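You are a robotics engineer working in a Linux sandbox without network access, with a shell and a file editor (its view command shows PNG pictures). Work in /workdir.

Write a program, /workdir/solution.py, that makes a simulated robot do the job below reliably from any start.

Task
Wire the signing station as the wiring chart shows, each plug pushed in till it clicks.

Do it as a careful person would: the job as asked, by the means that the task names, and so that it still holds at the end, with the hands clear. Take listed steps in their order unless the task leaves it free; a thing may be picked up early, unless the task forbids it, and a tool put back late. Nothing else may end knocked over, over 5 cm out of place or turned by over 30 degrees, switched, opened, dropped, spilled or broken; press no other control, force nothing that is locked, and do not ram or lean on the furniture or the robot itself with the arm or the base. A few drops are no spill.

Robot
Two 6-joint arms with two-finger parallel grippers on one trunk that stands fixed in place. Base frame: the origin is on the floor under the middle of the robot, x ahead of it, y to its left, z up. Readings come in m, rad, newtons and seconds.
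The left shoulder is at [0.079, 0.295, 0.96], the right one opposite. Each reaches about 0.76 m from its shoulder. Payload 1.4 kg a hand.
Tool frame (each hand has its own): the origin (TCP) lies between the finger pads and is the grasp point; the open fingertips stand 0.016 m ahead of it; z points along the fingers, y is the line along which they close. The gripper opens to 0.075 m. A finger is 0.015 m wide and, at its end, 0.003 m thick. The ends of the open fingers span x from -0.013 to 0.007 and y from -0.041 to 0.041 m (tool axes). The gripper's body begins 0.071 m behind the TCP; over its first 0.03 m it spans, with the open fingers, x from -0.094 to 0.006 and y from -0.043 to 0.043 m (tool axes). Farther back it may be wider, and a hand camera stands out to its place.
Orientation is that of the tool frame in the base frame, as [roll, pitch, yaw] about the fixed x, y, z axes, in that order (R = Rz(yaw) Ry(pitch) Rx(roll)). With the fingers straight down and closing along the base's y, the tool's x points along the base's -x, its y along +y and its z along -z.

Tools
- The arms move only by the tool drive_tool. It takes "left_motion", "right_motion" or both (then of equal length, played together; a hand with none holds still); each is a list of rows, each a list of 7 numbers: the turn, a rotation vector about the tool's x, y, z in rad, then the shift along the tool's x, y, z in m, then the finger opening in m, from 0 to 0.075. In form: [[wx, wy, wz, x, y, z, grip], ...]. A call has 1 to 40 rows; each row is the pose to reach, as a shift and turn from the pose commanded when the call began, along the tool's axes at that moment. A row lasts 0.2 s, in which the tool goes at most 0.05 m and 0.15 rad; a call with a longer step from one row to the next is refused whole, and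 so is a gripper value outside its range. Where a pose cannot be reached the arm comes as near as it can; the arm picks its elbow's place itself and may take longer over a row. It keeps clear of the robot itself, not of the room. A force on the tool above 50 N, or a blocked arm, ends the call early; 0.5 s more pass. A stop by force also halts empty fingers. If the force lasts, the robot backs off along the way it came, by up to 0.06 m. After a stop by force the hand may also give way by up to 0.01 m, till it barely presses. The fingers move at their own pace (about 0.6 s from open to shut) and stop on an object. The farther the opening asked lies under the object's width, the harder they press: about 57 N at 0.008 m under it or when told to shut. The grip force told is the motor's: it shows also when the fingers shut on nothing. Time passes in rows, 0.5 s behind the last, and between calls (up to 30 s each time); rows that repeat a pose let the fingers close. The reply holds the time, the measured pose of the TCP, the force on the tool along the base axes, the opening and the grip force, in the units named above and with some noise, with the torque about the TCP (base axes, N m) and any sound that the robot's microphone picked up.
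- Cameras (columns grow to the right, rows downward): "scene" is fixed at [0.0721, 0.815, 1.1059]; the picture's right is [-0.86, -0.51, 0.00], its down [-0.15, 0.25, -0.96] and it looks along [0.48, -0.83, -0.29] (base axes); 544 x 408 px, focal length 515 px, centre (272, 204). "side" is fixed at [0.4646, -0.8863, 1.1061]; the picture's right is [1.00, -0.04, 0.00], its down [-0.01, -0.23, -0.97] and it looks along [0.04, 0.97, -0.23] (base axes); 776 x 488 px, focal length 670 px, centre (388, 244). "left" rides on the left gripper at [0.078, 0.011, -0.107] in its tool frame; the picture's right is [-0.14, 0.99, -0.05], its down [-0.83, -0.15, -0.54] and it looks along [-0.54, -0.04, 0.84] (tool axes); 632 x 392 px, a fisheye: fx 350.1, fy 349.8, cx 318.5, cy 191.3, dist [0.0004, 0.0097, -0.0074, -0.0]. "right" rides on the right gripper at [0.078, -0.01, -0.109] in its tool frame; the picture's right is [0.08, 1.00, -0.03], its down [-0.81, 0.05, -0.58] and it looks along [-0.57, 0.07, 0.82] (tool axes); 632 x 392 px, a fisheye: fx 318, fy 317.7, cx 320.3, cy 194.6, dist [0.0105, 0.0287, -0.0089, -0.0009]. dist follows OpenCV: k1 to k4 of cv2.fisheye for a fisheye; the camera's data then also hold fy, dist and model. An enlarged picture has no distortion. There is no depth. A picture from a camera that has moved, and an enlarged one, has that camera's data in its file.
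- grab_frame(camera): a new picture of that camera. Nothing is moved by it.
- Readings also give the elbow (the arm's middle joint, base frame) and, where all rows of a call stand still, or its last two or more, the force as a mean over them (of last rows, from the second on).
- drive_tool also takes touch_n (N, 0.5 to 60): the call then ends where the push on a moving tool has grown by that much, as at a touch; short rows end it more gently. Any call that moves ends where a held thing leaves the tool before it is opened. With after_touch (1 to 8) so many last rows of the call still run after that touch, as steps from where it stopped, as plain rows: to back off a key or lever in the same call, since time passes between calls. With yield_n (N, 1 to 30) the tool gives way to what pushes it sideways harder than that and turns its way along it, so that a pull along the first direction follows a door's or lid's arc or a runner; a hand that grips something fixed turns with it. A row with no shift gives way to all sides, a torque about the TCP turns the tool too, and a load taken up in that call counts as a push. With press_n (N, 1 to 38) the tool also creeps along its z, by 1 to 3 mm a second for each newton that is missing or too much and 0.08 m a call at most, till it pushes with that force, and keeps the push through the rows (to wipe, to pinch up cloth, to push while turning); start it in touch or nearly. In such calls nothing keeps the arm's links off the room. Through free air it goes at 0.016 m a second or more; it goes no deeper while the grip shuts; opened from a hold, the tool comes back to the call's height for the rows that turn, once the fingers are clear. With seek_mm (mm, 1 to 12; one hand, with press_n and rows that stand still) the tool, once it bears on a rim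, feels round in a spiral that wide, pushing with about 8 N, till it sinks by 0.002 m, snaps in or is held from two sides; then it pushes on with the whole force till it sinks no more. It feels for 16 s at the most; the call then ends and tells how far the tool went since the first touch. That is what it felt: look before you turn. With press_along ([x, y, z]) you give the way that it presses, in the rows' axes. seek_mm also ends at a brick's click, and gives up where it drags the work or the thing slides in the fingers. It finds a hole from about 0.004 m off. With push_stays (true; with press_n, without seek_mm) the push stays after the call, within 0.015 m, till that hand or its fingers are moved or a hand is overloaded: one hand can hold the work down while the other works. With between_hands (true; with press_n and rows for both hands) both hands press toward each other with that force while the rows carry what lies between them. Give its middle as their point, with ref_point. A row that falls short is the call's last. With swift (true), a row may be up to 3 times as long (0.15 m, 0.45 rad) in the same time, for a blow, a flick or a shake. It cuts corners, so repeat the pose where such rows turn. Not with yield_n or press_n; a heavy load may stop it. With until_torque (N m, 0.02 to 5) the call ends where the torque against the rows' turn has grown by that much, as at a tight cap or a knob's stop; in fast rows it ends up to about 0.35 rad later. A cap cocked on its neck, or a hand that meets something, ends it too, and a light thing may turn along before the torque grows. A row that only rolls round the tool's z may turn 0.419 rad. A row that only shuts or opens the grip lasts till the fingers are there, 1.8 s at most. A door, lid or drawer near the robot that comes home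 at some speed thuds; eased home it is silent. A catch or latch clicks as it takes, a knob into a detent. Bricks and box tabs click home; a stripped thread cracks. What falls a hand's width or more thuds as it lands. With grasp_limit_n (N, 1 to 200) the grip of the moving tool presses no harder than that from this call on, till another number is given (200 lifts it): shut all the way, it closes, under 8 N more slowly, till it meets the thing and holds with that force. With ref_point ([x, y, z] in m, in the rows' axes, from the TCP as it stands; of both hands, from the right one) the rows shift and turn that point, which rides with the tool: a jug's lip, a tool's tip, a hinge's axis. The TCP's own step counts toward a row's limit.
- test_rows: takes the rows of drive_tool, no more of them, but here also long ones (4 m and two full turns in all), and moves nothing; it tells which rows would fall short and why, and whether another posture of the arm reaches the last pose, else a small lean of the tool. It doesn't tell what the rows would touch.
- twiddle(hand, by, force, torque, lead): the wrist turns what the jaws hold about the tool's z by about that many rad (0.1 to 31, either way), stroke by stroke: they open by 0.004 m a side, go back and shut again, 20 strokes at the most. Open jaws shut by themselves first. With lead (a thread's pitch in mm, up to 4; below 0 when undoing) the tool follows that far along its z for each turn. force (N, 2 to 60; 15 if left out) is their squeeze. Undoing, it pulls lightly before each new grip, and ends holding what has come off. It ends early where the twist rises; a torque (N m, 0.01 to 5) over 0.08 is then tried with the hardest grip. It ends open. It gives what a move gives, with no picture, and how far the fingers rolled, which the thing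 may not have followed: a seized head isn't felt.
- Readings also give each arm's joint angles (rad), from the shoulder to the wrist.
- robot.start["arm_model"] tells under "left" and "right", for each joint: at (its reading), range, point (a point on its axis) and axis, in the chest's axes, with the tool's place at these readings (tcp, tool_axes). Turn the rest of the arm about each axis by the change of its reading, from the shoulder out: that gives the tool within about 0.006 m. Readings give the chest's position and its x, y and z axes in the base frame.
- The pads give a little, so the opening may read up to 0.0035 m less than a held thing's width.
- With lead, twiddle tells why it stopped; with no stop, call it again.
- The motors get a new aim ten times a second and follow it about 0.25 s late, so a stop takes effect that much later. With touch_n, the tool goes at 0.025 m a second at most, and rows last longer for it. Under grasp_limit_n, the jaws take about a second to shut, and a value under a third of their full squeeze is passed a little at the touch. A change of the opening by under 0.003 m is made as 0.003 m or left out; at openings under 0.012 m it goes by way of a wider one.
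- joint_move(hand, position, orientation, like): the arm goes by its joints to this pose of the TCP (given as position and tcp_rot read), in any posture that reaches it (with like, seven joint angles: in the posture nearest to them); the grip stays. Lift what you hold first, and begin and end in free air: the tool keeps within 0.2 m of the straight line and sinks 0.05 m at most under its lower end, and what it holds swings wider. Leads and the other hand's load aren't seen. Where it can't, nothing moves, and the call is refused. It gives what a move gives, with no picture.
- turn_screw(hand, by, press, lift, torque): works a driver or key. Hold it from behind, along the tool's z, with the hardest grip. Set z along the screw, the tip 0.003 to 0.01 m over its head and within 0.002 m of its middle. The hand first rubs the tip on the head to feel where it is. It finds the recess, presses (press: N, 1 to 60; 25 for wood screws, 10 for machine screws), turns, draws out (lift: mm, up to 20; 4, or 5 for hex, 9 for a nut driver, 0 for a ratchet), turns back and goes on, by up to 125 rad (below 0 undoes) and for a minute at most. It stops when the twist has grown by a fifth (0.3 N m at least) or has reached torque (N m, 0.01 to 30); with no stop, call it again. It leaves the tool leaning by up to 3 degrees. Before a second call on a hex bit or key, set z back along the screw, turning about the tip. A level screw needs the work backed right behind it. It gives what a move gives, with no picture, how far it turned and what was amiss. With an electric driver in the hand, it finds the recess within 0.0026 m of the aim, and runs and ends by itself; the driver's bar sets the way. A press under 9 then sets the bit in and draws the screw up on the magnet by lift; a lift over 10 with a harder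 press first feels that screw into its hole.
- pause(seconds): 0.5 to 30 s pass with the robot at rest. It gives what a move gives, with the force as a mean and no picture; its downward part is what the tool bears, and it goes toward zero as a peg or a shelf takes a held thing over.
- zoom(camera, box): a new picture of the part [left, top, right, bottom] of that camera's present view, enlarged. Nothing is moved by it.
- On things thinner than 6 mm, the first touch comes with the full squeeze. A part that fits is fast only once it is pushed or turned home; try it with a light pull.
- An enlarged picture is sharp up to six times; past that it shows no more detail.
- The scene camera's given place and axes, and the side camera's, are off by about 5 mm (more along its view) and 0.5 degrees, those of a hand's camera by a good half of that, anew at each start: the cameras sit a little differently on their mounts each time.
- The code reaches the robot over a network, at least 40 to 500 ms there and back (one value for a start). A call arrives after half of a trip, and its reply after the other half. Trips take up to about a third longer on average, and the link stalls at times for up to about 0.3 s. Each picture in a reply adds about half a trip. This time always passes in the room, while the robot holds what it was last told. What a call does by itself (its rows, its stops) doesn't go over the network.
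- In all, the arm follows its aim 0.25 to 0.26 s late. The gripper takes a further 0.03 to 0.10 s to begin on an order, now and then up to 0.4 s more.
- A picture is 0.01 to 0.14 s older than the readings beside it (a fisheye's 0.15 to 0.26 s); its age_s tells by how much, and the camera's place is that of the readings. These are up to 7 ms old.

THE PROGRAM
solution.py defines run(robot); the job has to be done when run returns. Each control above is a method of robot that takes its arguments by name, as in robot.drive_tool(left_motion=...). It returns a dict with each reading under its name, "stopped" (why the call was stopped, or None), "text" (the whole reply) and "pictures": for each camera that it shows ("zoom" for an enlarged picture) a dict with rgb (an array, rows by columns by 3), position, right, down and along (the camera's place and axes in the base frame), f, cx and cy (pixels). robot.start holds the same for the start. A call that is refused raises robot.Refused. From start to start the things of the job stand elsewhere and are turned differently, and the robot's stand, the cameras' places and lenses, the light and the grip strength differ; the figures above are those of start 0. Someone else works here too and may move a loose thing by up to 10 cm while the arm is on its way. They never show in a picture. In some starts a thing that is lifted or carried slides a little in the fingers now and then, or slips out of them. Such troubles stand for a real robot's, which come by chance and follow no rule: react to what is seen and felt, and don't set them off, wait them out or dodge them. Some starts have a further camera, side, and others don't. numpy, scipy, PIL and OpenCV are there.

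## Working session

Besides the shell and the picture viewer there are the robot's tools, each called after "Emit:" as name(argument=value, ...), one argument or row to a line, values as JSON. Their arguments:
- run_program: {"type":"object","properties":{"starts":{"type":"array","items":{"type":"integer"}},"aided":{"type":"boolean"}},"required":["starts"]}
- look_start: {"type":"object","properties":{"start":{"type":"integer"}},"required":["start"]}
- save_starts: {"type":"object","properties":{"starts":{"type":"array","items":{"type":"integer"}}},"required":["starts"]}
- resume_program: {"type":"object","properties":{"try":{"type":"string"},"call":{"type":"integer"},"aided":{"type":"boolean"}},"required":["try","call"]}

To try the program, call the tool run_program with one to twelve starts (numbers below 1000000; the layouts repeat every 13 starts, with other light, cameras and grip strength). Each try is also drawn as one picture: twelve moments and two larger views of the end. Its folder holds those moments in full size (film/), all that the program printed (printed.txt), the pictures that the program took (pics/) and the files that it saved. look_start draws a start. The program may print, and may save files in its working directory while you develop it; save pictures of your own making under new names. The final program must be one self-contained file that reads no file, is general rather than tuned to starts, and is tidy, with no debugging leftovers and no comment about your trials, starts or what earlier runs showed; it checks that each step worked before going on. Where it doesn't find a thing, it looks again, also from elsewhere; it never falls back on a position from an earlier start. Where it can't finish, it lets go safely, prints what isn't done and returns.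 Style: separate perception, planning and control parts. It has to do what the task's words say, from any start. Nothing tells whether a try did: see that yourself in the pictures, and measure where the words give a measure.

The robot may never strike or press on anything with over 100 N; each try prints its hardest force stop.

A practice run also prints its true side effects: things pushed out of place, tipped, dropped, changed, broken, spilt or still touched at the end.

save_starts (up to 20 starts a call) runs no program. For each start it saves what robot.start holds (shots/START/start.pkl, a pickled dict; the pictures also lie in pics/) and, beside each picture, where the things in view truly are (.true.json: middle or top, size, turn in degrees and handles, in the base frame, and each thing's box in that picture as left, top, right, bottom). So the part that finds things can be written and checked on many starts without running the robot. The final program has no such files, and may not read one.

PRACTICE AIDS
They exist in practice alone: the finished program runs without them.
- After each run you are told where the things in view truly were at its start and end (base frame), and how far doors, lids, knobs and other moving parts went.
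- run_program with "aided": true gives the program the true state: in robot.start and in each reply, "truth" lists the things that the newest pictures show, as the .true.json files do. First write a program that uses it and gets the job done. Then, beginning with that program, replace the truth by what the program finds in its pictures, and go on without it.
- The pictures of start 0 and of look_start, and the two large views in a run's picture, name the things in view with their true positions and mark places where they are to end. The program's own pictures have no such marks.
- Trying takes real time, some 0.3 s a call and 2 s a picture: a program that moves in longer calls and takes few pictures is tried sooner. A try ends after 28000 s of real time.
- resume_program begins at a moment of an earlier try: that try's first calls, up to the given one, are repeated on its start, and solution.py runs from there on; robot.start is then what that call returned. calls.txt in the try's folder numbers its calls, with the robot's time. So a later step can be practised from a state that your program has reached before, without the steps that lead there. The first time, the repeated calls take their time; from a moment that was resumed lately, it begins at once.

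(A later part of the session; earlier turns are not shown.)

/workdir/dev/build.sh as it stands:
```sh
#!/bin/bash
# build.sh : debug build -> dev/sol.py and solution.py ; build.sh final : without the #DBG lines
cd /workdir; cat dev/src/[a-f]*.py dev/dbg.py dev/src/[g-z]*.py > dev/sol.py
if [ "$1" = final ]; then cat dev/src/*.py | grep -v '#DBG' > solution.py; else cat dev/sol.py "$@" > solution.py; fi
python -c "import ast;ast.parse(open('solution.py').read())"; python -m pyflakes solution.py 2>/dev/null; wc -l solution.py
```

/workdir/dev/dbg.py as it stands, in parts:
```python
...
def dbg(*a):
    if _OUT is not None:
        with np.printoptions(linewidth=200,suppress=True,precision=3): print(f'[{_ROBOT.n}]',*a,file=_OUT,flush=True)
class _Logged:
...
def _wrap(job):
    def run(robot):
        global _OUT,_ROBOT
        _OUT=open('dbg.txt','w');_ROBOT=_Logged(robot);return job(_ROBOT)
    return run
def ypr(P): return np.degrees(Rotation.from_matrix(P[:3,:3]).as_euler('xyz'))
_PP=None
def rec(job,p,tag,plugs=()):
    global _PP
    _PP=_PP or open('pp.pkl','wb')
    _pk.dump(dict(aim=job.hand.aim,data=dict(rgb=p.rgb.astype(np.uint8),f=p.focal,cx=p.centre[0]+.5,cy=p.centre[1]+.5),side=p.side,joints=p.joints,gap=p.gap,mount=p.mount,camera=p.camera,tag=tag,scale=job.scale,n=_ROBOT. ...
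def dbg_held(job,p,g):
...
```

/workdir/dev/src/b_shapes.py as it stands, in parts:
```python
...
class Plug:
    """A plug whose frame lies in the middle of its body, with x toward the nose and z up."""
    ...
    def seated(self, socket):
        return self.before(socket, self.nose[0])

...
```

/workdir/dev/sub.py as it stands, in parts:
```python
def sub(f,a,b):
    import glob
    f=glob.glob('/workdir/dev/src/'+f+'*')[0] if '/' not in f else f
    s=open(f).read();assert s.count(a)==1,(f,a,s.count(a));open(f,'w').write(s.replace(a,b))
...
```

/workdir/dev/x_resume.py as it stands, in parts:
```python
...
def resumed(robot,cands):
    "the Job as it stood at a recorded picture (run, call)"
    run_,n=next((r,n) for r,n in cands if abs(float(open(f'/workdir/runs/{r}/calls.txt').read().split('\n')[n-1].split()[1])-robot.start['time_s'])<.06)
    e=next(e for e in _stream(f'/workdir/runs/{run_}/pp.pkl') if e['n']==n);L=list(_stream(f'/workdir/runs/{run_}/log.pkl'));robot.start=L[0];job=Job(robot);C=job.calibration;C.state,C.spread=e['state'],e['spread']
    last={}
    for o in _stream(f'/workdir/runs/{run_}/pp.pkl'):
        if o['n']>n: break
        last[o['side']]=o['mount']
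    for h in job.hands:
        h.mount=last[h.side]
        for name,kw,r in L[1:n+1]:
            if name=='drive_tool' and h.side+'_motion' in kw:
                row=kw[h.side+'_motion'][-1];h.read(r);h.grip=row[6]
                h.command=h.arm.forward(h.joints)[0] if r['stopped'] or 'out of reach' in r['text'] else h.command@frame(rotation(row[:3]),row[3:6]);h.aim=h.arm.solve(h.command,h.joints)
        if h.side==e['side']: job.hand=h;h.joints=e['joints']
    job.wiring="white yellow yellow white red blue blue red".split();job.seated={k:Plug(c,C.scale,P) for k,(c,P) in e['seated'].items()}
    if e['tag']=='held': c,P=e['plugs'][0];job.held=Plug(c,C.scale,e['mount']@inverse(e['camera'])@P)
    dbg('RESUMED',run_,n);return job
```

```bash
cd /workdir && cat dev/src/d_plugs.py; cat dev/sm.py dev/lg.sh dev/sub.py
```

```text
def find_mount(picture):
    """The camera's pose on the tool that puts both open fingertips where they are seen, or None."""
    dull = 1 - np.max(list(picture.colours.values()), 0)
    fingers = dull * (1 - picture.table) * ramp(picture.balanced.mean(2), 0.85, 0.55)
    tips = cloud(0.004, np.array([-1, 1]) * (picture.gap / 2 + 0.0015), 0.014)
    mount = picture.mount
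    for _ in range(3):
        pixels, depth = picture.project(tips, mount)
        model = cv2.GaussianBlur(np.float32(picture.silhouette(finger_parts(picture.gap), mount)), (0, 0), 2)
        radius, slopes, misses = int(0.006 * picture.focal / depth.mean()), [], []
        for tip, pixel in zip(tips, pixels):
            window = grid(*[np.arange(-2 * radius, 2 * radius + 1)] * 2) + pixel
            score, _ = correlate(sample(fingers, window), sample(model, window[radius:-radius, radius:-radius]),
                                 sample(np.ones_like(model), window))
            if score.max() < 0.85:
                return None
            slope = picture.slopes(np.array([tip, tip]), np.eye(2), mount)
            slopes.append(np.c_[-slope, np.cross(slope, tip - mount[:3, 3])])
            misses.append(peak_place(score) - radius)
        slopes, spread = np.concatenate(slopes), np.repeat([0.003, 0.006], 3)
        misses = np.concatenate(misses) + slopes @ difference(mount, picture.mount)
        mount = nudged(picture.mount, np.linalg.solve(slopes.T @ slopes + np.diag(spread ** -2), slopes.T @ misses))
    return mount


def find_lead_ends(marked):
    """The upper ends (across, up) of the largest U among the marked cells, or no ends."""
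    labels, _ = ndimage.label(marked)
    for label in np.argsort(-np.bincount(labels.ravel())[1:])[:5] + 1:
        cells = np.argwhere(labels == label)
        low, size = cells.min(0), np.ptp(cells, axis=0)
        thirds = [cells[(3 * (cells[:, 0] - low[0]) // (size[0] + 1)) == k] for k in range(3)]
        if size.min() > 15 and thirds[1][:, 1].max() < low[1] + size[1] / 2:
            return [side[side[:, 1] > side[:, 1].max() - 8].mean(0) for side in thirds[::2]]
    return []


def read_wiring(picture):
    """The colour of the lead that the chart gives each socket, or None.

    The chart draws the sockets to scale; the two that no bright lead ends in take the white one.
    """
    board = apply(CHART, grid(0, np.arange(-0.3, 0.3, 0.002), np.arange(-0.14, 0.16, 0.002))[0])
    sheet = sample(cv2.GaussianBlur(picture.rgb, (0, 0), 0.8), picture.project(board)[0])
    sheet /= np.median(sheet[100:200, 30:90], (0, 1)) + 1
    inked = tints(sheet)
    strongest = np.max(list(inked.values()), 0)
    drawn = cv2.morphologyEx(strongest, cv2.MORPH_TOPHAT, np.ones((15, 15))) > 0.15
    ends = [(end, colour) for colour, tint in inked.items() for end in find_lead_ends(drawn & (tint == strongest))]
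    if len(ends) != 6:
        return None
    places, colours = zip(*sorted(ends, key=lambda end: -end[0][0]))
    readings = []
    for sockets in itertools.combinations(range(len(SOCKETS)), 6):
        along = np.array([socket_middle(k, 1)[1] for k in sockets])
        slope, offset = np.polyfit(along, places, 1)
        wiring = [dict(zip(sockets, colours)).get(k, "white") for k in range(len(SOCKETS))]
        readings.append((np.abs(np.outer(along, slope) + offset - places).max() / slope[0], wiring))
    miss, wiring = min(readings)
    dbg("CHART", round(miss, 4), round(sorted(readings)[1][0], 4), wiring)  #DBG
    fitting = all(KINDS[colour] == kind for colour, (_, _, kind) in zip(wiring, SOCKETS))
    return wiring if fitting and miss < 0.012 else None


def fit_plug(picture, guess, spread, reaches=(0.004, 0.0025, 0.0015, 0.001)):
    """Fits a plug to its outline. `spread` tells how far off the guess may be, in its own axes.

    Returns the plug and the share of its visible outline that fits.
    """
    axes = np.kron(np.eye(2), guess.pose[:3, :3])
    prior = axes @ np.diag(np.asarray(spread) ** -2.0) @ axes.T
    maps, plug, step = picture.plug_maps(guess.colour), guess, np.zeros(6)
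    for reach in reaches:
        samples = plug.outline(picture.camera[:3, 3])
        pixels, depth, normals = picture.normals(samples, picture.camera)
        shown = picture.shows(samples[:, 0])
        if shown.sum() < 12 or depth.min() < 0.04:
            return guess, 0
        offsets, found = find_edges(*maps, pixels, normals, np.maximum(reach * picture.focal / depth, 1.5))
        found &= shown
        slopes = picture.slopes(samples[found, 0], normals[found], picture.camera)
        resolution, slopes = np.linalg.norm(slopes, axis=1), unit(slopes)
        slopes = np.c_[slopes, np.cross(samples[found, 0] - plug.middle, slopes)]
        misses, errors = offsets[found] / resolution + slopes @ step, np.hypot(0.0002, 0.6 / resolution)
        for _ in range(5):
            left = misses - slopes @ step
            weights = errors ** -2 / (1 + (left / np.maximum(errors, reach - 0.001)) ** 2) ** 2
            step = np.linalg.solve(slopes.T @ (weights[:, None] * slopes) + prior, slopes.T @ (weights * misses))
        plug = guess.at(nudged(guess.pose, step))
    return plug, np.sum(np.abs(left) < 1.5 * errors) / shown.sum()


def track_plug(picture, guess, spread):
    """The plug near its guessed pose, or None; it may have slid or turned a little."""
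    plug, fitting = fit_plug(picture, guess, spread)
    for step in np.r_[np.eye(6), -np.eye(6)] * (0.005, 0.004, 0.004, 0.2, 0.25, 0.2):
        if fitting > 0.7:
            break
        other = fit_plug(picture, guess.at(guess.pose @ nudged(np.eye(4), step)), 2 * np.asarray(spread))
        plug, fitting = other if other[1] > fitting + 0.1 else (plug, fitting)
    picture.fitting = fitting  #DBG
    return plug if fitting > 0.45 else None


def table_in_view(picture, scale, raised):
    """Marks the pixels in which neither the hand, a device nor a raised plug hides the table."""
    hiding = [cloud(*zip(low, high + 0.08 * Z)) for low, high in device_boxes(scale)]
    hiding += [part for plug in raised for part in plug.parts()]
    hiding = [part for part in hiding if picture.project(part)[1].max() > 0.02]
    return np.float32(picture.free * (1 - picture.silhouette(hiding)))


def find_plugs(picture, colour, scale, raised=()):
    """The plugs of one colour that lie on the table, the clearest first."""
    shape, cell = Plug(colour, scale), 0.002
    length, width, height = shape.half
    seen = table_in_view(picture, scale, raised)
    tint = ramp(picture.colours[colour], 0.2, 0.8)
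    places = grid(np.arange(-0.4, 0, cell), np.arange(-0.55, 0.55, cell), 1.5 * height)[:, :, 0]
    thick = cv2.blur(sample(tint * seen, picture.project(places)[0]), (5, 5)) > 0.85
    places = places[thick] - 0.5 * height * Z
    places = places[::1 + len(places) // 1500]
    along = np.linspace(-length + 0.002, length - 0.002, 6)
    inside = np.r_[cloud(along, (0.002 - width, width - 0.002), height),
                   cloud(-length - np.linspace(0.002, 0.016, 8), 0, 0.001)]
    around = np.r_[cloud(along[1:-1], (-width - 0.006, width + 0.006), 0),
                   cloud(-length - 0.008, (-0.009, 0.009), 0),
                   cloud(length + np.array([0.006, 0.011, 0.016]), (-0.001, 0.001), height)]
    yaws = np.linspace(-np.pi, np.pi, 40, endpoint=False)
    signed, scores = (2 * tint - 1) * seen, np.zeros((len(places), len(yaws)))
    for k, yaw in enumerate(yaws):
        for sign, points in ((1, inside), (-1, around)):
            pixels = picture.project(places[:, None] + points @ rotation(yaw * Z).T)[0]
            scores[:, k] += sign * sample(signed, pixels).mean(1) / 2
    plugs = []
    while scores.size and scores.max() > 0.6:
        place, k = np.unravel_index(scores.argmax(), scores.shape)
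        plug, fitting = fit_plug(picture, shape.at(frame(rotation(yaws[k] * Z), places[place])),
                                 (0.004, 0.004, 0.001, 0.04, 0.04, 0.15))
        if fitting > 0.5:
            plugs.append((plug, fitting * scores.max()))
        scores[np.linalg.norm(places - places[place], axis=1) < 0.012] = 0
        scores[(np.abs(apply(inverse(plug.pose), places)) < (0.035, 0.012, 1)).all(1) & (fitting > 0.5)] = 0
    return [plug for plug, _ in sorted(plugs, key=lambda found: -found[1])]


def find_cords(picture, scale, plugs):
    """For each colour, points on top of the cord where it lies on the table."""
    around = np.ones((1 + int(0.015 * picture.focal),) * 2)
    seen = cv2.erode(table_in_view(picture, scale, plugs), around)
    places = cloud(np.arange(-0.4, 0, 0.002), np.arange(-0.55, 0.55, 0.002), CORD_RADIUS)
    pixels = picture.project(places)[0]
    return {colour: places[sample(tint * seen, pixels) > 0.5] + CORD_RADIUS * Z
            for colour, tint in picture.colours.items()}


# sm.py dirs... : one line per handled plug
import sys,re
for d in sys.argv[1:]:
    print('==',d);line=''
    for l in open(d+'/dbg.txt'):
        m=re.match(r'\[(\d+)\]\s+(\S+) ?(.*)',l)
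        if not m: continue
        n,k,r=m.groups();r=re.sub(r' +',' ',r)
        if k in('WIRE','SHIFT','DRAG','ROLL'): print(line);w=r.split();line=f"{n} {k} {' '.join(w[:2])} {w[2][0]} {r[r.index('play'):] if 'play' in r else ''} "
        elif k=='TAKE': line+='t' if r[0]!='0' else 'd'
        elif k=='HELD': line+='h'
        elif k=='GAP': line+=f'({r})'
        elif k=='PUSH' and 'snap' in r and 'snap@' not in line: line+=f' snap@{r.split()[0]} '
        elif k=='MISSED': line+='X'
        elif k=='SETBACK': line+=f' <{n}:{r[:38]}> '
        elif k=='SURVEY': line+='S%d'%r.count('array')
        elif k=='SEATED': line+=' s'+'/'.join('%.1f'%float(x) for x in re.findall(r'-?\d+\.\d*',r)[:2])
        elif k=='MOUNT' and 'False' in r: line+=' nomount '
        elif k=='test' and 'short' in r: line+='r'
        elif k=='REPLY' and "{'heard': 'snap'}" not in r: line+=f' !{n}:{r[11:70]}! '
        elif k=='NOTE': line+=f' [{r}] '
    print(line)
#!/bin/bash
# lg.sh PATTERN dirs...
p=$1;shift;for d in "$@"; do echo == $d; grep -E "$p" $d/dbg.txt | sed -E 's/ +/ /g; s/(\.[0-9]{1})[0-9]+/\1/g; s/gap 0.0//; s/inhand/ih/; s/\[ /[/g; s/ \]/]/g' | cut -c1-240; done
def sub(f,a,b):
    import glob
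    f=glob.glob('/workdir/dev/src/'+f+'*')[0] if '/' not in f else f
    s=open(f).read();assert s.count(a)==1,(f,a,s.count(a));open(f,'w').write(s.replace(a,b))
def cut(f,a,b,new):
    "replace from the start of a up to (not including) b"
    import glob
    f=glob.glob('/workdir/dev/src/'+f+'*')[0] if '/' not in f else f
    s=open(f).read();assert s.count(a)==1,(f,a,s.count(a));i=s.index(a);j=s.index(b,i+1) if b else len(s);open(f,'w').write(s[:i]+new+s[j:])
```

```bash
cd /workdir && cat dev/src/c_percept.py
```

```text
# ======================================================================================
# Perception
# ======================================================================================


TINTS = {"yellow": (0.5, 0.5, -1), "red": (1, -0.5, -0.5), "blue": (-1, 0, 1)}


def camera_frame(data):
    return frame(squared_up(np.c_[data["right"], data["down"], data["along"]]), data["position"])


def tints(rgb):
    """How strongly each pixel leans toward each of the leads' bright colours."""
    red, green, blue = np.moveaxis(rgb, -1, 0)
    return {"yellow": np.minimum(red, green) - blue, "red": red - np.maximum(green, blue), "blue": blue - red}


class Picture:
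    """An enlarged (pinhole) picture of a hand camera. Calibration.locate gives it its poses."""

    def __init__(self, data, side, joints, gap, mount):
        self.rgb = np.asarray(data["rgb"], np.float32)
        self.focal, self.centre = data["f"], np.array([data["cx"], data["cy"]]) - 0.5
        self.side, self.joints, self.gap, self.mount = side, joints, gap, mount
        self.camera = self.tool = None
        self.matched, self.sockets = False, {}
        hand = self.silhouette(finger_parts(gap) + PALM, mount)
        self.free = np.pad(1 - hand[1:-1, 1:-1], 1)
        self.room = cv2.distanceTransform(self.free, cv2.DIST_L2, 3)
        self.table_colour = self.find_table_colour()
        smooth = cv2.GaussianBlur(self.rgb, (0, 0), 1)
        self.balanced = smooth * (np.float32([0.8, 1, 0.8]) / self.table_colour)
        red, green, blue = cv2.split(self.balanced)
        self.grey = self.rgb.mean(2)
        self.table = ramp(green - np.maximum(red, blue), 0, 0.14)
        most, least = self.balanced.max(2) + 0.05, self.balanced.min(2)
        self.colours = {name: ramp(tint / most, 0.2, 0.45) * ramp(tint, 0.1, 0.4)
                        for name, tint in tints(self.balanced).items()}
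        self.colours["white"] = ramp(least / most, 0.72, 0.8) * ramp(least - 0.4 * self.table, 0.5, 1.25)

    def find_table_colour(self):
        """The commonest colour in the half of the picture that faces away from the hand."""
        pixels = cv2.resize(self.rgb[:len(self.rgb) // 2], (48, 24), interpolation=cv2.INTER_AREA)
        pixels = pixels.reshape(-1, 3) + 1
        greenness = pixels[:, 1] - pixels[:, ::2].mean(1)
        greenness[pixels.max(1) > 2 * pixels.min(1)] = 0
        return np.median(pixels[greenness >= 0.6 * np.percentile(greenness, 90).clip(0)], 0)

    def plug_maps(self, colour):
        """A map that is high outside plugs of this colour, and an image that shows their edges."""
        if colour != "white":
            return 1 - self.colours[colour], self.rgb @ np.float32(TINTS[colour])[:, None]
        red, green, blue = cv2.split(self.balanced + 0.01)
        shaded = ramp(np.maximum(red, blue) / green, 0.84, 0.95) * ramp(np.log(self.balanced.min(2)), -1.2, -0.3)
        return 1 - (self.colours[colour] + shaded) / 2, self.rgb

    def project(self, points, camera=None):
        """Pixels and depths of points, given in the frame in which `camera` is."""
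        local = apply(inverse(self.camera if camera is None else camera), points)
        depth = local[..., 2]
        return self.focal * local[..., :2] / np.maximum(depth, 1e-3)[..., None] + self.centre, depth

    def silhouette(self, parts, camera=None):
        mask = np.zeros(self.rgb.shape[:2], np.uint8)
        for part in parts:
            pixels = np.clip(self.project(part, camera)[0], -2e4, 2e4).round().astype(np.int32)
            cv2.fillConvexPoly(mask, cv2.convexHull(pixels), 1)
        return mask

    def shows(self, points):
        """Tells for each point whether it lies in the picture with no finger before it."""
        local = apply(self.mount @ inverse(self.camera), points)[:, None]
        rays = local + np.arange(0, 0.4, 0.002)[:, None] * unit(self.mount[:3, 3] - local)
        hidden = (in_fingers(rays, self.gap, 0.0007) & (rays[..., 2] > -0.09)).any(1)
        return ~hidden & (np.abs(self.project(points)[0] - self.centre) < self.centre - 4).all(1)

    def normals(self, samples, camera):
        """Pixels, depths and outward directions in the picture of an outline's samples."""
        pixels, depth = self.project(samples[:, 0], camera)
        along, out = (self.project(samples[:, 0] + 1e-4 * samples[:, k], camera)[0] - pixels
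                      for k in (1, 2))
        normal = unit(along)[:, ::-1] * (1, -1)
        return pixels, depth, normal * np.sign((normal * out).sum(1, keepdims=True))

    def slopes(self, points, normals, camera):
        """How many pixels each point's image moves along its normal as the point moves."""
        local = apply(inverse(camera), points)
        inward = -(normals * local[:, :2]).sum(1) / local[:, 2]
        return (np.c_[normals, inward] * self.focal / local[:, 2:]) @ camera[:3, :3].T


def sample(image, pixels):
    """The image's values at pixels of any array shape; zero outside the picture."""
    flat = np.clip(pixels, -9, 9999).astype(np.float32).reshape(-1, 2)
    padded = np.pad(flat, ((0, 1024 - len(flat) % 1024), (0, 0))).reshape(-1, 1024, 2)
    values = cv2.remap(image, padded, None, cv2.INTER_LINEAR)
    return values.reshape(-1, *image.shape[2:])[:len(flat)].reshape(pixels.shape[:-1] + image.shape[2:])


def profiles(image, pixels, normals, steps, width):
    """The image along each normal, as a mean over a strip."""
    across = normals[:, None, None, ::-1] * (1, -1) * np.linspace(-width, width, 5)[:, None]
    lines = pixels[:, None] + steps[:, None] * normals[:, None]
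    return sample(image, lines[:, :, None] + across).mean(2)


def peaks(curves, steps, preference):
    """The place and height of each curve's preferred peak; the height is 0 where there is none."""
    best = (curves * preference).argmax(1).clip(1, len(steps) - 2)
    before, top, after = (curves[np.arange(len(curves)), best + k] for k in (-1, 0, 1))
    fine = (before - after) / np.minimum(before - 2 * top + after, -1e-9) / 2
    return steps[best] + fine.clip(-1, 1) * (steps[1] - steps[0]), top * (np.abs(fine) <= 0.5)


def peak_place(score):
    """The row and column of a map's highest point, to a fraction of a cell."""
    row, column = np.unravel_index(score.argmax(), score.shape)
    return np.array([peaks(line[None], np.arange(len(line)), 1)[0][0]
                     for line in (score[:, column], score[row])])


def correlate(image, pattern, seen):
    """How well the pattern fits the seen parts of the image at each shift, and its share seen."""
    def total(a, b):
        return cv2.matchTemplate(np.float32(seen * a), np.float32(b), cv2.TM_CCORR).astype(float)

    image, ones = image - image.mean(), np.ones_like(pattern)
    count, a, b = total(1, ones) + 0.1, total(image, ones), total(1, pattern)
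    spread = (total(image ** 2, ones) - a * a / count) * (total(1, pattern ** 2) - b * b / count)
    return (total(image, pattern) - a * b / count) / np.sqrt(spread.clip(0) + 1), b / pattern.sum()


def find_edges(outside, detail, pixels, normals, reach):
    """Seeks along each normal, `reach` pixels each way, where the map `outside` (0 to 1) rises.

    Returns the offsets at which the image `detail` changes most there, and which were found.
    """
    farthest = np.ceil(reach.max(initial=0)) + 5
    steps = np.arange(-farthest, farthest + 0.1, 0.5)
    rise = 10 * ndimage.gaussian_filter1d(profiles(outside, pixels, normals, steps, 2), 4, 1, order=1)
    nearness = np.exp(-(steps / reach[:, None]) ** 2) * (np.abs(steps) <= reach[:, None] + 1)
    rough = (rise * nearness).argmax(1)
    change = ndimage.gaussian_filter1d(profiles(detail, pixels, normals, steps, 2), 2, 1, order=1)
    offsets, strength = peaks(np.linalg.norm(change, axis=2), steps,
                              np.exp(-((steps - steps[rough, None]) / 5) ** 4))
    return offsets, (rise[np.arange(len(rough)), rough] > 0.15) & (strength > 0)


def find_rim(picture, camera, outline, reach, free):
    """Finds a socket's light rim within `reach` (m) of its expected outline.

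    Returns the samples of the outline that were seen and their pixels, or None.
    """
    cell, middle = 0.00025, outline[:, 0].mean(0)
    half = np.abs(outline[:, 0] - middle).max(0)[1:]
    margin = int(reach / cell) + 2
    extent = np.round((half + 0.0015) / cell).astype(int) + margin
    face = grid(0, *(np.arange(-count, count + 1) * cell for count in extent))[0]
    pixels, depth = picture.project(face + middle, camera)
    resolution = picture.focal / depth.mean()
    if depth.min() < 0.05 or resolution * unit(middle - camera[:3, 3])[0] < 1100:
        return None
    seen = sample(free, pixels)
    thin = cv2.morphologyEx(np.log(sample(picture.grey, pixels) + 8), cv2.MORPH_TOPHAT, np.ones((9, 9)))
    beyond = (np.abs(face[margin:-margin, margin:-margin, 1:]) - half).max(2)
    score, share = correlate(thin, np.exp(-(beyond / 0.0006) ** 2), seen)
    score *= np.clip(share / 0.45, 0, 1)
    if score.max() < 0.6:
        return None
    moved = outline.copy()
    moved[:, 0, 1:] += (peak_place(score) - margin) * cell
    pixels, _, normals = picture.normals(moved, camera)
    steps = np.arange(-6, 6.1, 0.25)
    light = profiles(picture.grey, pixels, normals, steps, 0.0008 * resolution) ** 2.2
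    ridge = -ndimage.gaussian_filter1d(light, 4.5, axis=1, order=2)
    offsets, strength = peaks(ridge, steps, np.exp(-(steps / 4) ** 4))
    found = (sample(free, pixels) > 0.99) & (np.abs(offsets) < 1 + 0.0003 * resolution)
    if found.sum() < 5:
        return None
    found &= strength > 0.3 * np.median(strength[found])
    return outline[found], (pixels + normals * offsets[:, None])[found]


def station_cues(picture, scale):
    """Pairs of a map of the picture (0 to 1) and the station's points at which it should be high."""
    red, _, blue = cv2.split(picture.balanced)
    shade = picture.balanced.mean(2)
    plain, dark = ((1 - picture.table) * ramp(shade, *limits) for limits in ((1.1, 0.8), (0.75, 0.55)))
    navy = ramp((blue - red) / (blue + 0.1), 0.15, 0.35)
    strokes = cv2.morphologyEx(np.log(cv2.GaussianBlur(picture.grey, (0, 0), 0.6) + 8),
                               cv2.MORPH_TOPHAT, np.ones((7, 7)))
    lettering = ramp(cv2.GaussianBlur(strokes, (0, 0), 0.006 * picture.focal), 0.03, 0.15)
    fronts, tops, ground = [], [], []
    for low, high in device_boxes(scale):
        ys = np.linspace(low[1] + 0.005, high[1] - 0.005, int((high[1] - low[1]) / 0.015))
        fronts.append(cloud(0, ys, (0.005, 0.047)))
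        tops.append(cloud((0.012, 0.025), ys, high[2]))
        ground.append(cloud((-0.006, -0.025), ys, 0))
    ground.append(cloud((0, 0.02), (0.39, 0.41, -0.365, -0.385), 0))
    below = np.array([socket_middle(k, scale) * Y for k in range(len(SOCKETS))])[:, None]
    labels = below + cloud(0, np.linspace(-0.017, 0.017, 8), LABEL_HEIGHT) * scale
    blanks = below + np.r_[cloud(0, (-0.024, 0.024), LABEL_HEIGHT), cloud(0, (-0.012, 0.012), (0.007, 0.027))] * scale
    screen = cloud(0.062, DEVICES[1, 0] + np.linspace(-0.035, 0.035, 5), (0.075, 0.095, 0.115))
    return [(picture.table, np.concatenate(ground)), (plain, np.r_[fronts[0], fronts[4]]),
            (dark * (1 - navy), np.concatenate(fronts[1:3] + tops[1:3])),
            (navy, np.r_[fronts[3], tops[3]]), (ramp(shade, 0.9, 1.2), screen),
            (lettering, np.concatenate(labels)), (plain * (1 - lettering), np.concatenate(blanks))]


def search_station(picture, camera, spread, scale):
    """The step of the camera, within the covariance `spread`, under which the devices fit best."""
    cues = [((2.5 * cue - 1.5) * picture.free, points) for cue, points in station_cues(picture, scale)]
    random, root = np.random.default_rng(0), np.linalg.cholesky(spread + 1e-10 * np.eye(6))

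    def rate(draws):
        steps = draws @ root.T
        axes = np.float32(Rotation.from_rotvec(steps[:, 3:]).as_matrix() @ camera[:3, :3])
        score = -(draws ** 2).sum(1)
        for cue, points in cues:
            local = np.float32(points - (camera[:3, 3] + steps[:, None, :3])) @ axes
            pixels = picture.focal * local[..., :2] / np.maximum(local[..., 2:], 1e-3)
            score += sample(cue, pixels + picture.centre).sum(1)
        return score

    draws = 1.3 * random.normal(size=(6000, 6))
    draws = draws[np.argsort(-rate(draws))[:300]]
    scores = rate(draws)
    for round_ in range(60):
        leaders = np.argsort(-scores)[random.integers(300 - 5 * round_, size=300)]
        first, second = draws[random.integers(300, size=(2, 300))]
        trials = draws[leaders] + random.uniform(0.05, 0.7, (300, 1)) * (first - second)
        rated = rate(trials)
        draws[rated > scores] = trials[rated > scores]
        scores = np.maximum(scores, rated)
    return root @ draws[scores.argmax()]


class Calibration:
    """A Kalman filter over the station's place and scale and the errors of both arms.

    Each arm has joint offsets, joint errors that grow with the angle, and an offset and lean of
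    its camera. The play in the joints is estimated anew for every picture.
    """

    STATION = np.array([0.53, 0.0, 0.741, 0.0, 1.0])
    STATION_SPREAD = [0.045, 0.12, 0.01, 0.17, 0.04]
    ARM_SPREAD = [0.03, 0.03, 0.04, 0.06, 0.06, 0.05] + [0.015] * 6 + [0.001] * 3 + [0.006] * 3
    PLAY = np.array([0.003, 0.002, 0.003, 0.003, 0.003, 0.003])
    TYPICAL_JOINTS = np.array([0.2, 0.5, 1.9, 0.4, 1.7, 0.2])

    def __init__(self, arms):
        self.arms = arms
        count = len(self.ARM_SPREAD)
        self.slots = {side: np.r_[:5, 5 + k * count:5 + (k + 1) * count] for k, side in enumerate(arms)}
        self.state = np.r_[self.STATION, np.zeros(2 * count)]
        precision = np.diag(np.array(self.STATION_SPREAD + 2 * self.ARM_SPREAD) ** -2.0)
        for side, arm in arms.items():
            tip = arm.forward(self.TYPICAL_JOINTS)[1][:3] / 0.007
            offsets = self.slots[side][5:11]
            precision[np.ix_(offsets, offsets)] += tip.T @ tip
        self.spread = np.linalg.inv(precision)

    @property
    def scale(self):
        return self.state[4]

    @property
    def station(self):
        """The station frame in the base frame."""
        return frame(rotation(self.state[3] * Z), self.state[:3])

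    def forward(self, side, joints, values=None):
        """The tool's true pose in the station frame at these readings, and its Jacobian."""
        values = np.r_[self.state[self.slots[side]], np.zeros(6)] if values is None else values
        station, offsets, gains, lean, play = np.split(values, [5, 11, 17, 23])
        pose, jacobian = self.arms[side].forward(
            joints + offsets + gains * (joints - self.TYPICAL_JOINTS) + play)
        base = inverse(frame(rotation(station[3] * Z), station[:3]))
        return base @ pose @ nudged(np.eye(4), lean), np.kron(np.eye(2), base[:3, :3]) @ jacobian

    def camera(self, picture, values):
        """The camera's pose, and how it and the scale change with the values."""
        def place(v):
            return self.forward(picture.side, picture.joints, v)[0] @ picture.mount
        pose = place(values)
        steps = 1e-6 * np.eye(len(values))
        change = np.transpose([difference(place(values + step), pose) for step in steps])
        return pose, np.vstack([change, steps[4]]) / 1e-6

    def locate(self, picture, covered=(), taken=()):
        """Sets the picture's true poses, and learns from it if it shows enough of the station.

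        `covered` are convex parts in the tool frame that hide the view, `taken` plugged sockets.
        """
        slots = np.r_[self.slots[picture.side], len(self.state) + np.arange(6)]
        state = np.r_[self.state, np.zeros(6)]
        spread = np.pad(self.spread, (0, 6))
        spread[-6:, -6:] = np.diag(self.PLAY ** 2)
        own = spread[np.ix_(slots, slots)]
        camera, change = self.camera(picture, state[slots])
        picture.camera, picture.tool = camera, camera @ inverse(picture.mount)
        free = np.float32(picture.room > 0.006 * picture.focal) * (1 - picture.silhouette(covered, picture.mount))
        doubt = (change @ own @ change.T)[:6, :6]
        shift = np.zeros(len(slots))
        if np.trace(doubt[3:, 3:]) > 0.02 ** 2:
            step = search_station(picture, camera, doubt, self.scale)
            for _ in range(3):
                reached, change = self.camera(picture, state[slots] + shift)
                wanted = difference(nudged(camera, step), reached) + change[:6] @ shift
                shift = own @ change[:6].T @ np.linalg.solve(change[:6] @ own @ change[:6].T, wanted)
        sockets = {}
        for stage, reach in enumerate((0.008, 0.005, 0.003, 0.002, 0.0015)):
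            camera, change = self.camera(picture, state[slots] + shift)
            scale = self.scale + shift[4]
            if stage in (1, 3):
                sockets = {k: find_rim(picture, camera, rim_outline(k, scale), reach, free)
                           for k in range(len(SOCKETS)) if k not in taken}
                sockets = {k: rim for k, rim in sockets.items() if rim}
            slopes, misses, errors, sought = self.measure(picture, camera, scale, reach, sockets, free)
            slopes = slopes @ change
            misses = misses + slopes @ shift
            for _ in range(4):
                left = misses - slopes @ shift
                weights = errors ** -2.0 / (1 + (left / (reach / 3)) ** 2) ** 2
                precision = slopes.T @ (weights[:, None] * slopes)
                shift = np.linalg.solve(precision + np.linalg.inv(own), slopes.T @ (weights * misses))
        fitting = np.sum(np.abs(left) < 0.001)
        picture.stats = fitting, len(left), sought, shift @ np.linalg.solve(own, shift), shift[-6:]  #DBG
        if fitting < max(10, 0.4 * sought) and not (sockets and fitting >= 0.4 * sought):
            return
        gain = spread[:, slots] @ np.linalg.inv(own)
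        self.state = (state + gain @ shift)[:-6]
        spread -= gain @ (own - np.linalg.inv(precision + np.linalg.inv(own))) @ gain.T
        self.spread = (spread + spread.T)[:-6, :-6] / 2
        picture.tool = self.forward(picture.side, picture.joints, state[slots] + shift)[0]
        picture.camera = picture.tool @ picture.mount
        picture.matched, picture.sockets = True, sockets

    @staticmethod
    def measure(picture, camera, scale, reach, sockets, free):
        """How far (m) the seen edges and sockets lie from the expected ones.

        Returns their slopes by camera pose and scale, the misses, their errors, and how many were
        sought.
        """
        samples = station_outline(camera[:3, 3], scale)
        pixels, depth, normals = picture.normals(samples, camera)
        shown = (depth > 0.05) & (sample(free, pixels) * sample(picture.room, pixels) > 0.02 * picture.focal)
        samples, pixels, depth, normals = samples[shown], pixels[shown], depth[shown], normals[shown]
        offsets, found = find_edges(picture.table, picture.rgb, pixels, normals,
                                    np.maximum(reach * picture.focal / depth, 2))
        edges = samples[found], (pixels + normals * offsets[:, None])[found]
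        samples, seen = map(np.concatenate, zip(edges, *sockets.values()))
        points, (pixels, _, normals) = samples[:, 0], picture.normals(samples, camera)
        slopes = picture.slopes(points, normals, camera)
        resolution, slopes = np.linalg.norm(slopes, axis=1), unit(slopes)
        device = (np.abs(points[:, 1:2] - DEVICES[:, 0]) - DEVICES[:, 1] / 2).argmin(1)
        growth = (slopes * (points - np.outer(DEVICES[device, 0], Y))).sum(1) / scale
        errors = np.where(np.arange(len(points)) < found.sum(), np.hypot(0.002, 2 / resolution),
                          np.hypot(0.0001, 0.4 / resolution))
        return (np.c_[-slopes, np.cross(slopes, points - camera[:3, 3]), growth],
                ((seen - pixels) * normals).sum(1) / resolution, errors, shown.sum())
```

```bash
cd /workdir && python - <<'E'
import sys; sys.path.insert(0,'dev')
from sub import *
sub('dev/dbg.py','job.seated.items()}','job.plugged.items()},home=set(job.home)')
sub('dev/dbg.py',"_ROBOT=_Logged(robot);return job(_ROBOT)","""_ROBOT=_Logged(robot)
        try: return job(_ROBOT)
        except Exception as e:
            import traceback;dbg('CRASH',traceback.format_exc());print('CRASH',repr(e)[:100])""")
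sub('dev/x_resume.py',"job.seated={k:Plug(c,C.scale,P) for k,(c,P) in e['seated'].items()}","job.plugged={k:Plug(c,C.scale,P) for k,(c,P) in e['seated'].items()};job.home=set(e.get('home',job.plugged))")
E
dev/build.sh; cat dev/pv.py dev/pz.py
```

```text
1566 solution.py
# pv.py COLS SCALE RUN:sel,sel RUN:sel ...   sel = tag | n | n-m
import sys; sys.path.insert(0,'dev')
from sw import *
def stream(f):
    f=open(f,'rb')
    while True:
        try: yield pickle.load(f)
        except (EOFError,pickle.UnpicklingError): return
def pic(e):
    p=mk(e);p.camera=e['camera'];p.tool=p.camera@inverse(p.mount);p.sockets=e.get('sockets',[]);return p
def select(specs):
    for a in specs:
        d,sel=a.split(':');sel=sel.split(',');R=[range(int(s.split('-')[0]),int(s.split('-')[-1])+1) for s in sel if s[0].isdigit()]
        d=d if 'start' in d else d.replace('_','_start')
        for e in stream(f'runs/{d}/pp.pkl'):
            if e['tag'] in sel or any(e['n'] in r for r in R): e['run']=d;yield e
if __name__=='__main__':
    ims=[];lab=[]
    for e in select(sys.argv[3:]):
        ims.append(cv2.resize(overlay(pic(e),e['scale'],[Plug(c,e['scale'],P) for c,P in e.get('plugs',[])],True),(632,632)));lab.append(f"{e['run'][9:]} {e['n']} {e['tag']}")
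    mont(ims,int(sys.argv[1]),'v/a.png',float(sys.argv[2]),lab)
# pz.py COLS RUN:sel... zoomed crops around the first plug
import sys; sys.path.insert(0,'dev')
from pv import *
def crop(p,g,size=380,r=.02,img=None):
    c,d=p.project(g.middle);R=r*p.focal/d;k=size/(2*R);M=np.array([[k,0,size/2-k*c[0]],[0,k,size/2-k*c[1]]])
    im=cv2.warpAffine(show(p.rgb if img is None else img)[::-1,::-1].copy(),M,(size,size),flags=cv2.INTER_CUBIC);m=lambda u:u*k+M[:,2]
    dots(im,m(p.project(g.outline(p.camera[:3,3])[:,0])[0]),(255,0,255),.6);dots(im,m(p.project(g.parts()[1][4:])[0]),(255,255,0),1);dots(im,m(p.project(np.concatenate(finger_parts(p.gap)),p.mount)[0]),(0,255,0),1)
    return im[::-1,::-1].copy()
if __name__=='__main__':
    ims=[];lab=[]
    for e in select(sys.argv[2:]):
        c,P=e['plugs'][0];ims.append(crop(pic(e),Plug(c,e['scale'],P)));lab.append(f"{e['run'][9:]} {e['n']} {e['tag']}")
    mont(ims,int(sys.argv[1]),'v/a.png',1,lab)
```

Emit:
run_program(
  starts=[26,27,29],
)

```text
start 26: the program ran to its end; ended at 708 s after 332 calls; force stops 0; side effects: none; picture: runs/022_start26/film.png
truly, at the start (base frame, m): white lead middle [0.279, 0.134, 0.741]; white plug middle [0.427, 0.01, 0.743], turned -74.0 degrees; white plug middle [0.336, 0.352, 0.743], turned -41.0 degrees; yellow lead middle [0.376, 0.261, 0.741]; yellow plug middle [0.426, 0.189, 0.744], turned -106.0 degrees; yellow plug middle [0.464, 0.3, 0.744], turned -97.0 degrees; red lead middle [0.358, -0.11, 0.74]; red plug middle [0.407, 0.068, 0.743], turned -65.0 degrees; red plug middle [0.525, -0.189, 0.743], turned -65.0 degrees; blue lead middle [0.413, -0.106, 0.741]; blue plug middle [0.449, -0.012, 0.745], turned -51.0 degrees; blue plug middle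 [0.495, -0.116, 0.745], turned -47.0 degrees
truly, at the end (base frame, m): white lead middle [0.39, 0.244, 0.753]; white plug middle [0.536, 0.12, 0.777], turned -78.0 degrees; white plug middle [0.477, 0.405, 0.776], turned -78.0 degrees; yellow lead middle [0.445, 0.206, 0.77]; yellow plug middle [0.526, 0.168, 0.777], turned -78.0 degrees; yellow plug middle [0.504, 0.273, 0.777], turned -78.0 degrees; red lead middle [0.46, -0.086, 0.752]; red plug middle [0.545, 0.073, 0.776], turned -78.0 degrees; red plug middle [0.602, -0.205, 0.776], turned -79.0 degrees; blue lead middle [0.497, -0.043, 0.768]; blue plug middle [0.557, 0.026, 0.776], turned -79.0 degrees; blue plug middle [0.579, -0.085, 0.776], turned -77.0 degrees
home [0, 1, 2, 3, 4, 5, 6, 7]

start 27: the program ran to its end; ended at 924 s after 518 calls; force stops 0; side effects: none; picture: runs/022_start27/film.png
truly, at the start (base frame, m): white lead middle [0.256, 0.164, 0.744]; white plug middle [0.418, 0.098, 0.747], turned -89.0 degrees; white plug middle [0.32, 0.322, 0.747], turned -72.0 degrees; yellow lead middle [0.395, 0.176, 0.745]; yellow plug middle [0.466, 0.181, 0.748], turned -35.0 degrees; yellow plug middle [0.444, 0.23, 0.748], turned -88.0 degrees; red lead middle [0.311, -0.232, 0.745]; red plug middle [0.367, -0.066, 0.748], turned -79.0 degrees; red plug middle [0.451, -0.286, 0.747], turned -39.0 degrees; blue lead middle [0.337, -0.089, 0.745]; blue plug middle [0.43, -0.057, 0.749], turned -110.0 degrees; blue plug middle [0.376, -0.178, 0.749], turned -127.0 degrees; tumbler middle [0.514, 0.541, 0.788], turned 145.0 degrees
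truly, at the end (base frame, m): white lead middle [0.361, 0.171, 0.755]; white plug middle [0.493, 0.057, 0.779], turned -81.0 degrees; white plug middle [0.445, 0.344, 0.779], turned -80.0 degrees; yellow lead middle [0.408, 0.146, 0.771]; yellow plug middle [0.486, 0.104, 0.78], turned -80.0 degrees; yellow plug middle [0.467, 0.211, 0.78], turned -80.0 degrees; red lead middle [0.41, -0.151, 0.757]; red plug middle [0.501, 0.01, 0.78], turned -80.0 degrees; red plug middle [0.548, -0.27, 0.78], turned -80.0 degrees; blue lead middle [0.451, -0.108, 0.767]; blue plug middle [0.511, -0.036, 0.78], turned -80.0 degrees; blue plug middle [0.529, -0.148, 0.779], turned -81.0 degrees; tumbler middle [0.514, 0.541, 0.788], turned 145.0 degrees
home [0, 1, 2, 3, 4, 5, 6, 7]

start 29: the program ran to its end; ended at 559 s after 328 calls; force stops 0; side effects: none; picture: runs/022_start29/film.png
truly, at the start (base frame, m): white lead middle [0.287, 0.313, 0.739]; white plug middle [0.444, 0.196, 0.742], turned -87.0 degrees; white plug middle [0.374, 0.437, 0.742], turned -93.0 degrees; yellow lead middle [0.349, 0.331, 0.739]; yellow plug middle [0.423, 0.301, 0.742], turned -72.0 degrees; yellow plug middle [0.416, 0.397, 0.742], turned -71.0 degrees; red lead middle [0.433, 0.011, 0.739]; red plug middle [0.541, 0.151, 0.742], turned -134.0 degrees; red plug middle [0.506, -0.141, 0.742], turned -67.0 degrees; blue lead middle [0.453, -0.015, 0.741]; blue plug middle [0.52, 0.011, 0.743], turned -113.0 degrees; blue plug middle [0.531, -0.032, 0.743], turned -65.0 degrees; toilet cleaner bottle middle [0.681, -0.33, 0.87], turned -167.0 degrees; tumbler middle [0.392, 0.667, 0.782], turned 18.0 degrees
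truly, at the end (base frame, m): white lead middle [0.385, 0.303, 0.751]; white plug middle [0.533, 0.185, 0.776], turned -76.0 degrees; white plug middle [0.463, 0.466, 0.775], turned -76.0 degrees; yellow lead middle [0.439, 0.268, 0.768]; yellow plug middle [0.521, 0.233, 0.776], turned -76.0 degrees; yellow plug middle [0.496, 0.335, 0.776], turned -76.0 degrees; red lead middle [0.464, -0.035, 0.751]; red plug middle [0.546, 0.137, 0.776], turned -76.0 degrees; red plug middle [0.614, -0.138, 0.775], turned -75.0 degrees; blue lead middle [0.502, 0.017, 0.767]; blue plug middle [0.559, 0.089, 0.776], turned -76.0 degrees; blue plug middle [0.586, -0.018, 0.776], turned -75.0 degrees; tumbler middle [0.392, 0.667, 0.782], turned 18.0 degrees
home [0, 1, 2, 3, 4, 5, 6, 7]
```

```bash
cd /workdir && python dev/sm.py runs/022_*
```

```text
== runs/022_start26
S2r
20 WIRE blue 5 r play 5.0 cost -0.8 ttd(-0.5)hhhhhh snap@s0 h s1.0/-0.5S1
53 WIRE blue 6 r play 8.0 cost -0.8 ttd(-0.5)hhhhhh snap@s0 h s1.0/-0.7S2
87 WIRE yellow 1 l play 8.0 cost -0.8 ttd(-0.7)hhhhhhh snap@s0 h s1.0/0.4S1
122 WIRE yellow 2 l play 8.0 cost -0.8 ttttd(-0.7)hhhhhhhh snap@s0 h s1.0/0.1S2
165 WIRE red 4 l play 8.0 cost -0.8 ttd(-0.7)hhhhhhh snap@s0 h s1.0/-0.3S1
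201 WIRE red 7 r play 8.0 cost -0.8 tttd(-0.7)hhhhhhhhh snap@s0 h s1.0/0.2S2
243 WIRE white 0 l play 8.0 cost -0.8 ttd(-0.7)hhhhhh snap@s0 h s1.0/0.2S1
276 WIRE white 3 l play 8.0 cost -0.8 ttd(-0.4)hhhhXhhh snap@s0 h s1.0/-0.5 s1.0/0.0 s1.0/-0.1 s1.0/-0.4 s1.0/-0.5 s1.0/-0.8 s1.0/-0.9 s1.0/-0.7 s1.0/0.0
== runs/022_start27
S2
19 WIRE blue 5 r play 8.0 cost -0.8 tttd(-0.5)hhhhhh snap@s0 h s1.0/-0.1S1
54 WIRE blue 6 r play 8.0 cost -0.8 tttd(-0.5)hhhhh snap@w1 h s1.0/0.7S2
90 WIRE yellow 1 l play 8.0 cost -0.8 tttd(-0.8)hhhhh snap@s0 h s1.0/-0.1S1rrrrrr
129 SHIFT yellow 0 l play 8.0 cost 0.2 [-0.02 0.143] [-0.085 0.123] (2.4)S1
142 SHIFT yellow 0 l play 4.4 cost 0.9 [-0.073 0.096] [-0.075 0.031] (2.4)S1
155 WIRE yellow 2 l play 8.0 cost -0.8 ttd(-0.8)hhhhhhhhXhhhXhhhhhXhhhhhh snap@s0 h s1.0/-0.0S2
239 WIRE red 7 r play 8.0 cost -0.8 ttd(-0.7)hhhhhhh snap@s0 h s1.0/1.3S1
274 WIRE red 4 r play 3.1 cost 1.2 tttdd(-1.1)hhhhhhh snap@s0 h s1.0/-0.2S2
314 WIRE white 0 l play 8.0 cost -0.8 ttd(-1.1)hhhhh snap@s0 h s1.0/0.3S1
345 WIRE white 3 l play 8.0 cost -0.8 tttd(-1.1)hhhhhhhXhhhhhhhhhhhXhhhhhhhhhhhhhhhXhhhhhhhhhh <458:the plug does not go in> S1r
468 WIRE white 3 l play 8.0 cost -0.8 ttd(-1.1)hhhhhhh snap@s0 h s1.0/-1.6 s1.0/0.2 s1.0/-0.7 s1.0/-0.6 s1.0/-1.9 s1.0/-0.8 s1.0/-0.6 s1.0/-0.2 s1.0/0.7
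== runs/022_start29
S2
20 WIRE blue 5 l play 8.0 cost -0.8 ttttdd(-0.6)hhhhhh snap@s0 h s1.0/-0.2S1
60 WIRE blue 6 r play 8.0 cost -0.8 ttd(-0.6)hhhhh snap@s0 h s1.0/-0.4S2
92 WIRE yellow 1 l play 8.0 cost -0.8 ttd(-0.7)hhhhhh snap@s0 h s1.0/-0.1S1
125 WIRE yellow 2 l play 8.0 cost -0.8 ttdd(-0.7)hhhhhh snap@s0 h s1.0/-0.3S2
161 WIRE red 7 r play 8.0 cost -0.8 ttd(-0.7)hhhhhhh snap@s0 h s1.0/-0.7S1
197 SHIFT red 0 l play 4.0 cost -0.1 [-0.02 -0.013] [-0.085 -0.025] (2.4)S1
210 WIRE red 4 l play 8.0 cost -0.8 ttd(-0.7)hhhh snap@s0 h s1.0/-0.6S1S1S2
243 WIRE white 0 l play 8.0 cost -0.8 ttd(-0.7)hhhhhh snap@s0 h s1.0/-0.1S1
276 WIRE white 3 l play 8.0 cost -0.8 ttd(-0.7)hhhhhhhh snap@s0 h s1.0/-0.1 s1.0/-0.0 s1.0/-0.4 s1.0/-0.8 s1.0/-0.9 s1.0/-0.8 s1.0/-0.7 s1.0/-0.4 s1.0/-0.9
```

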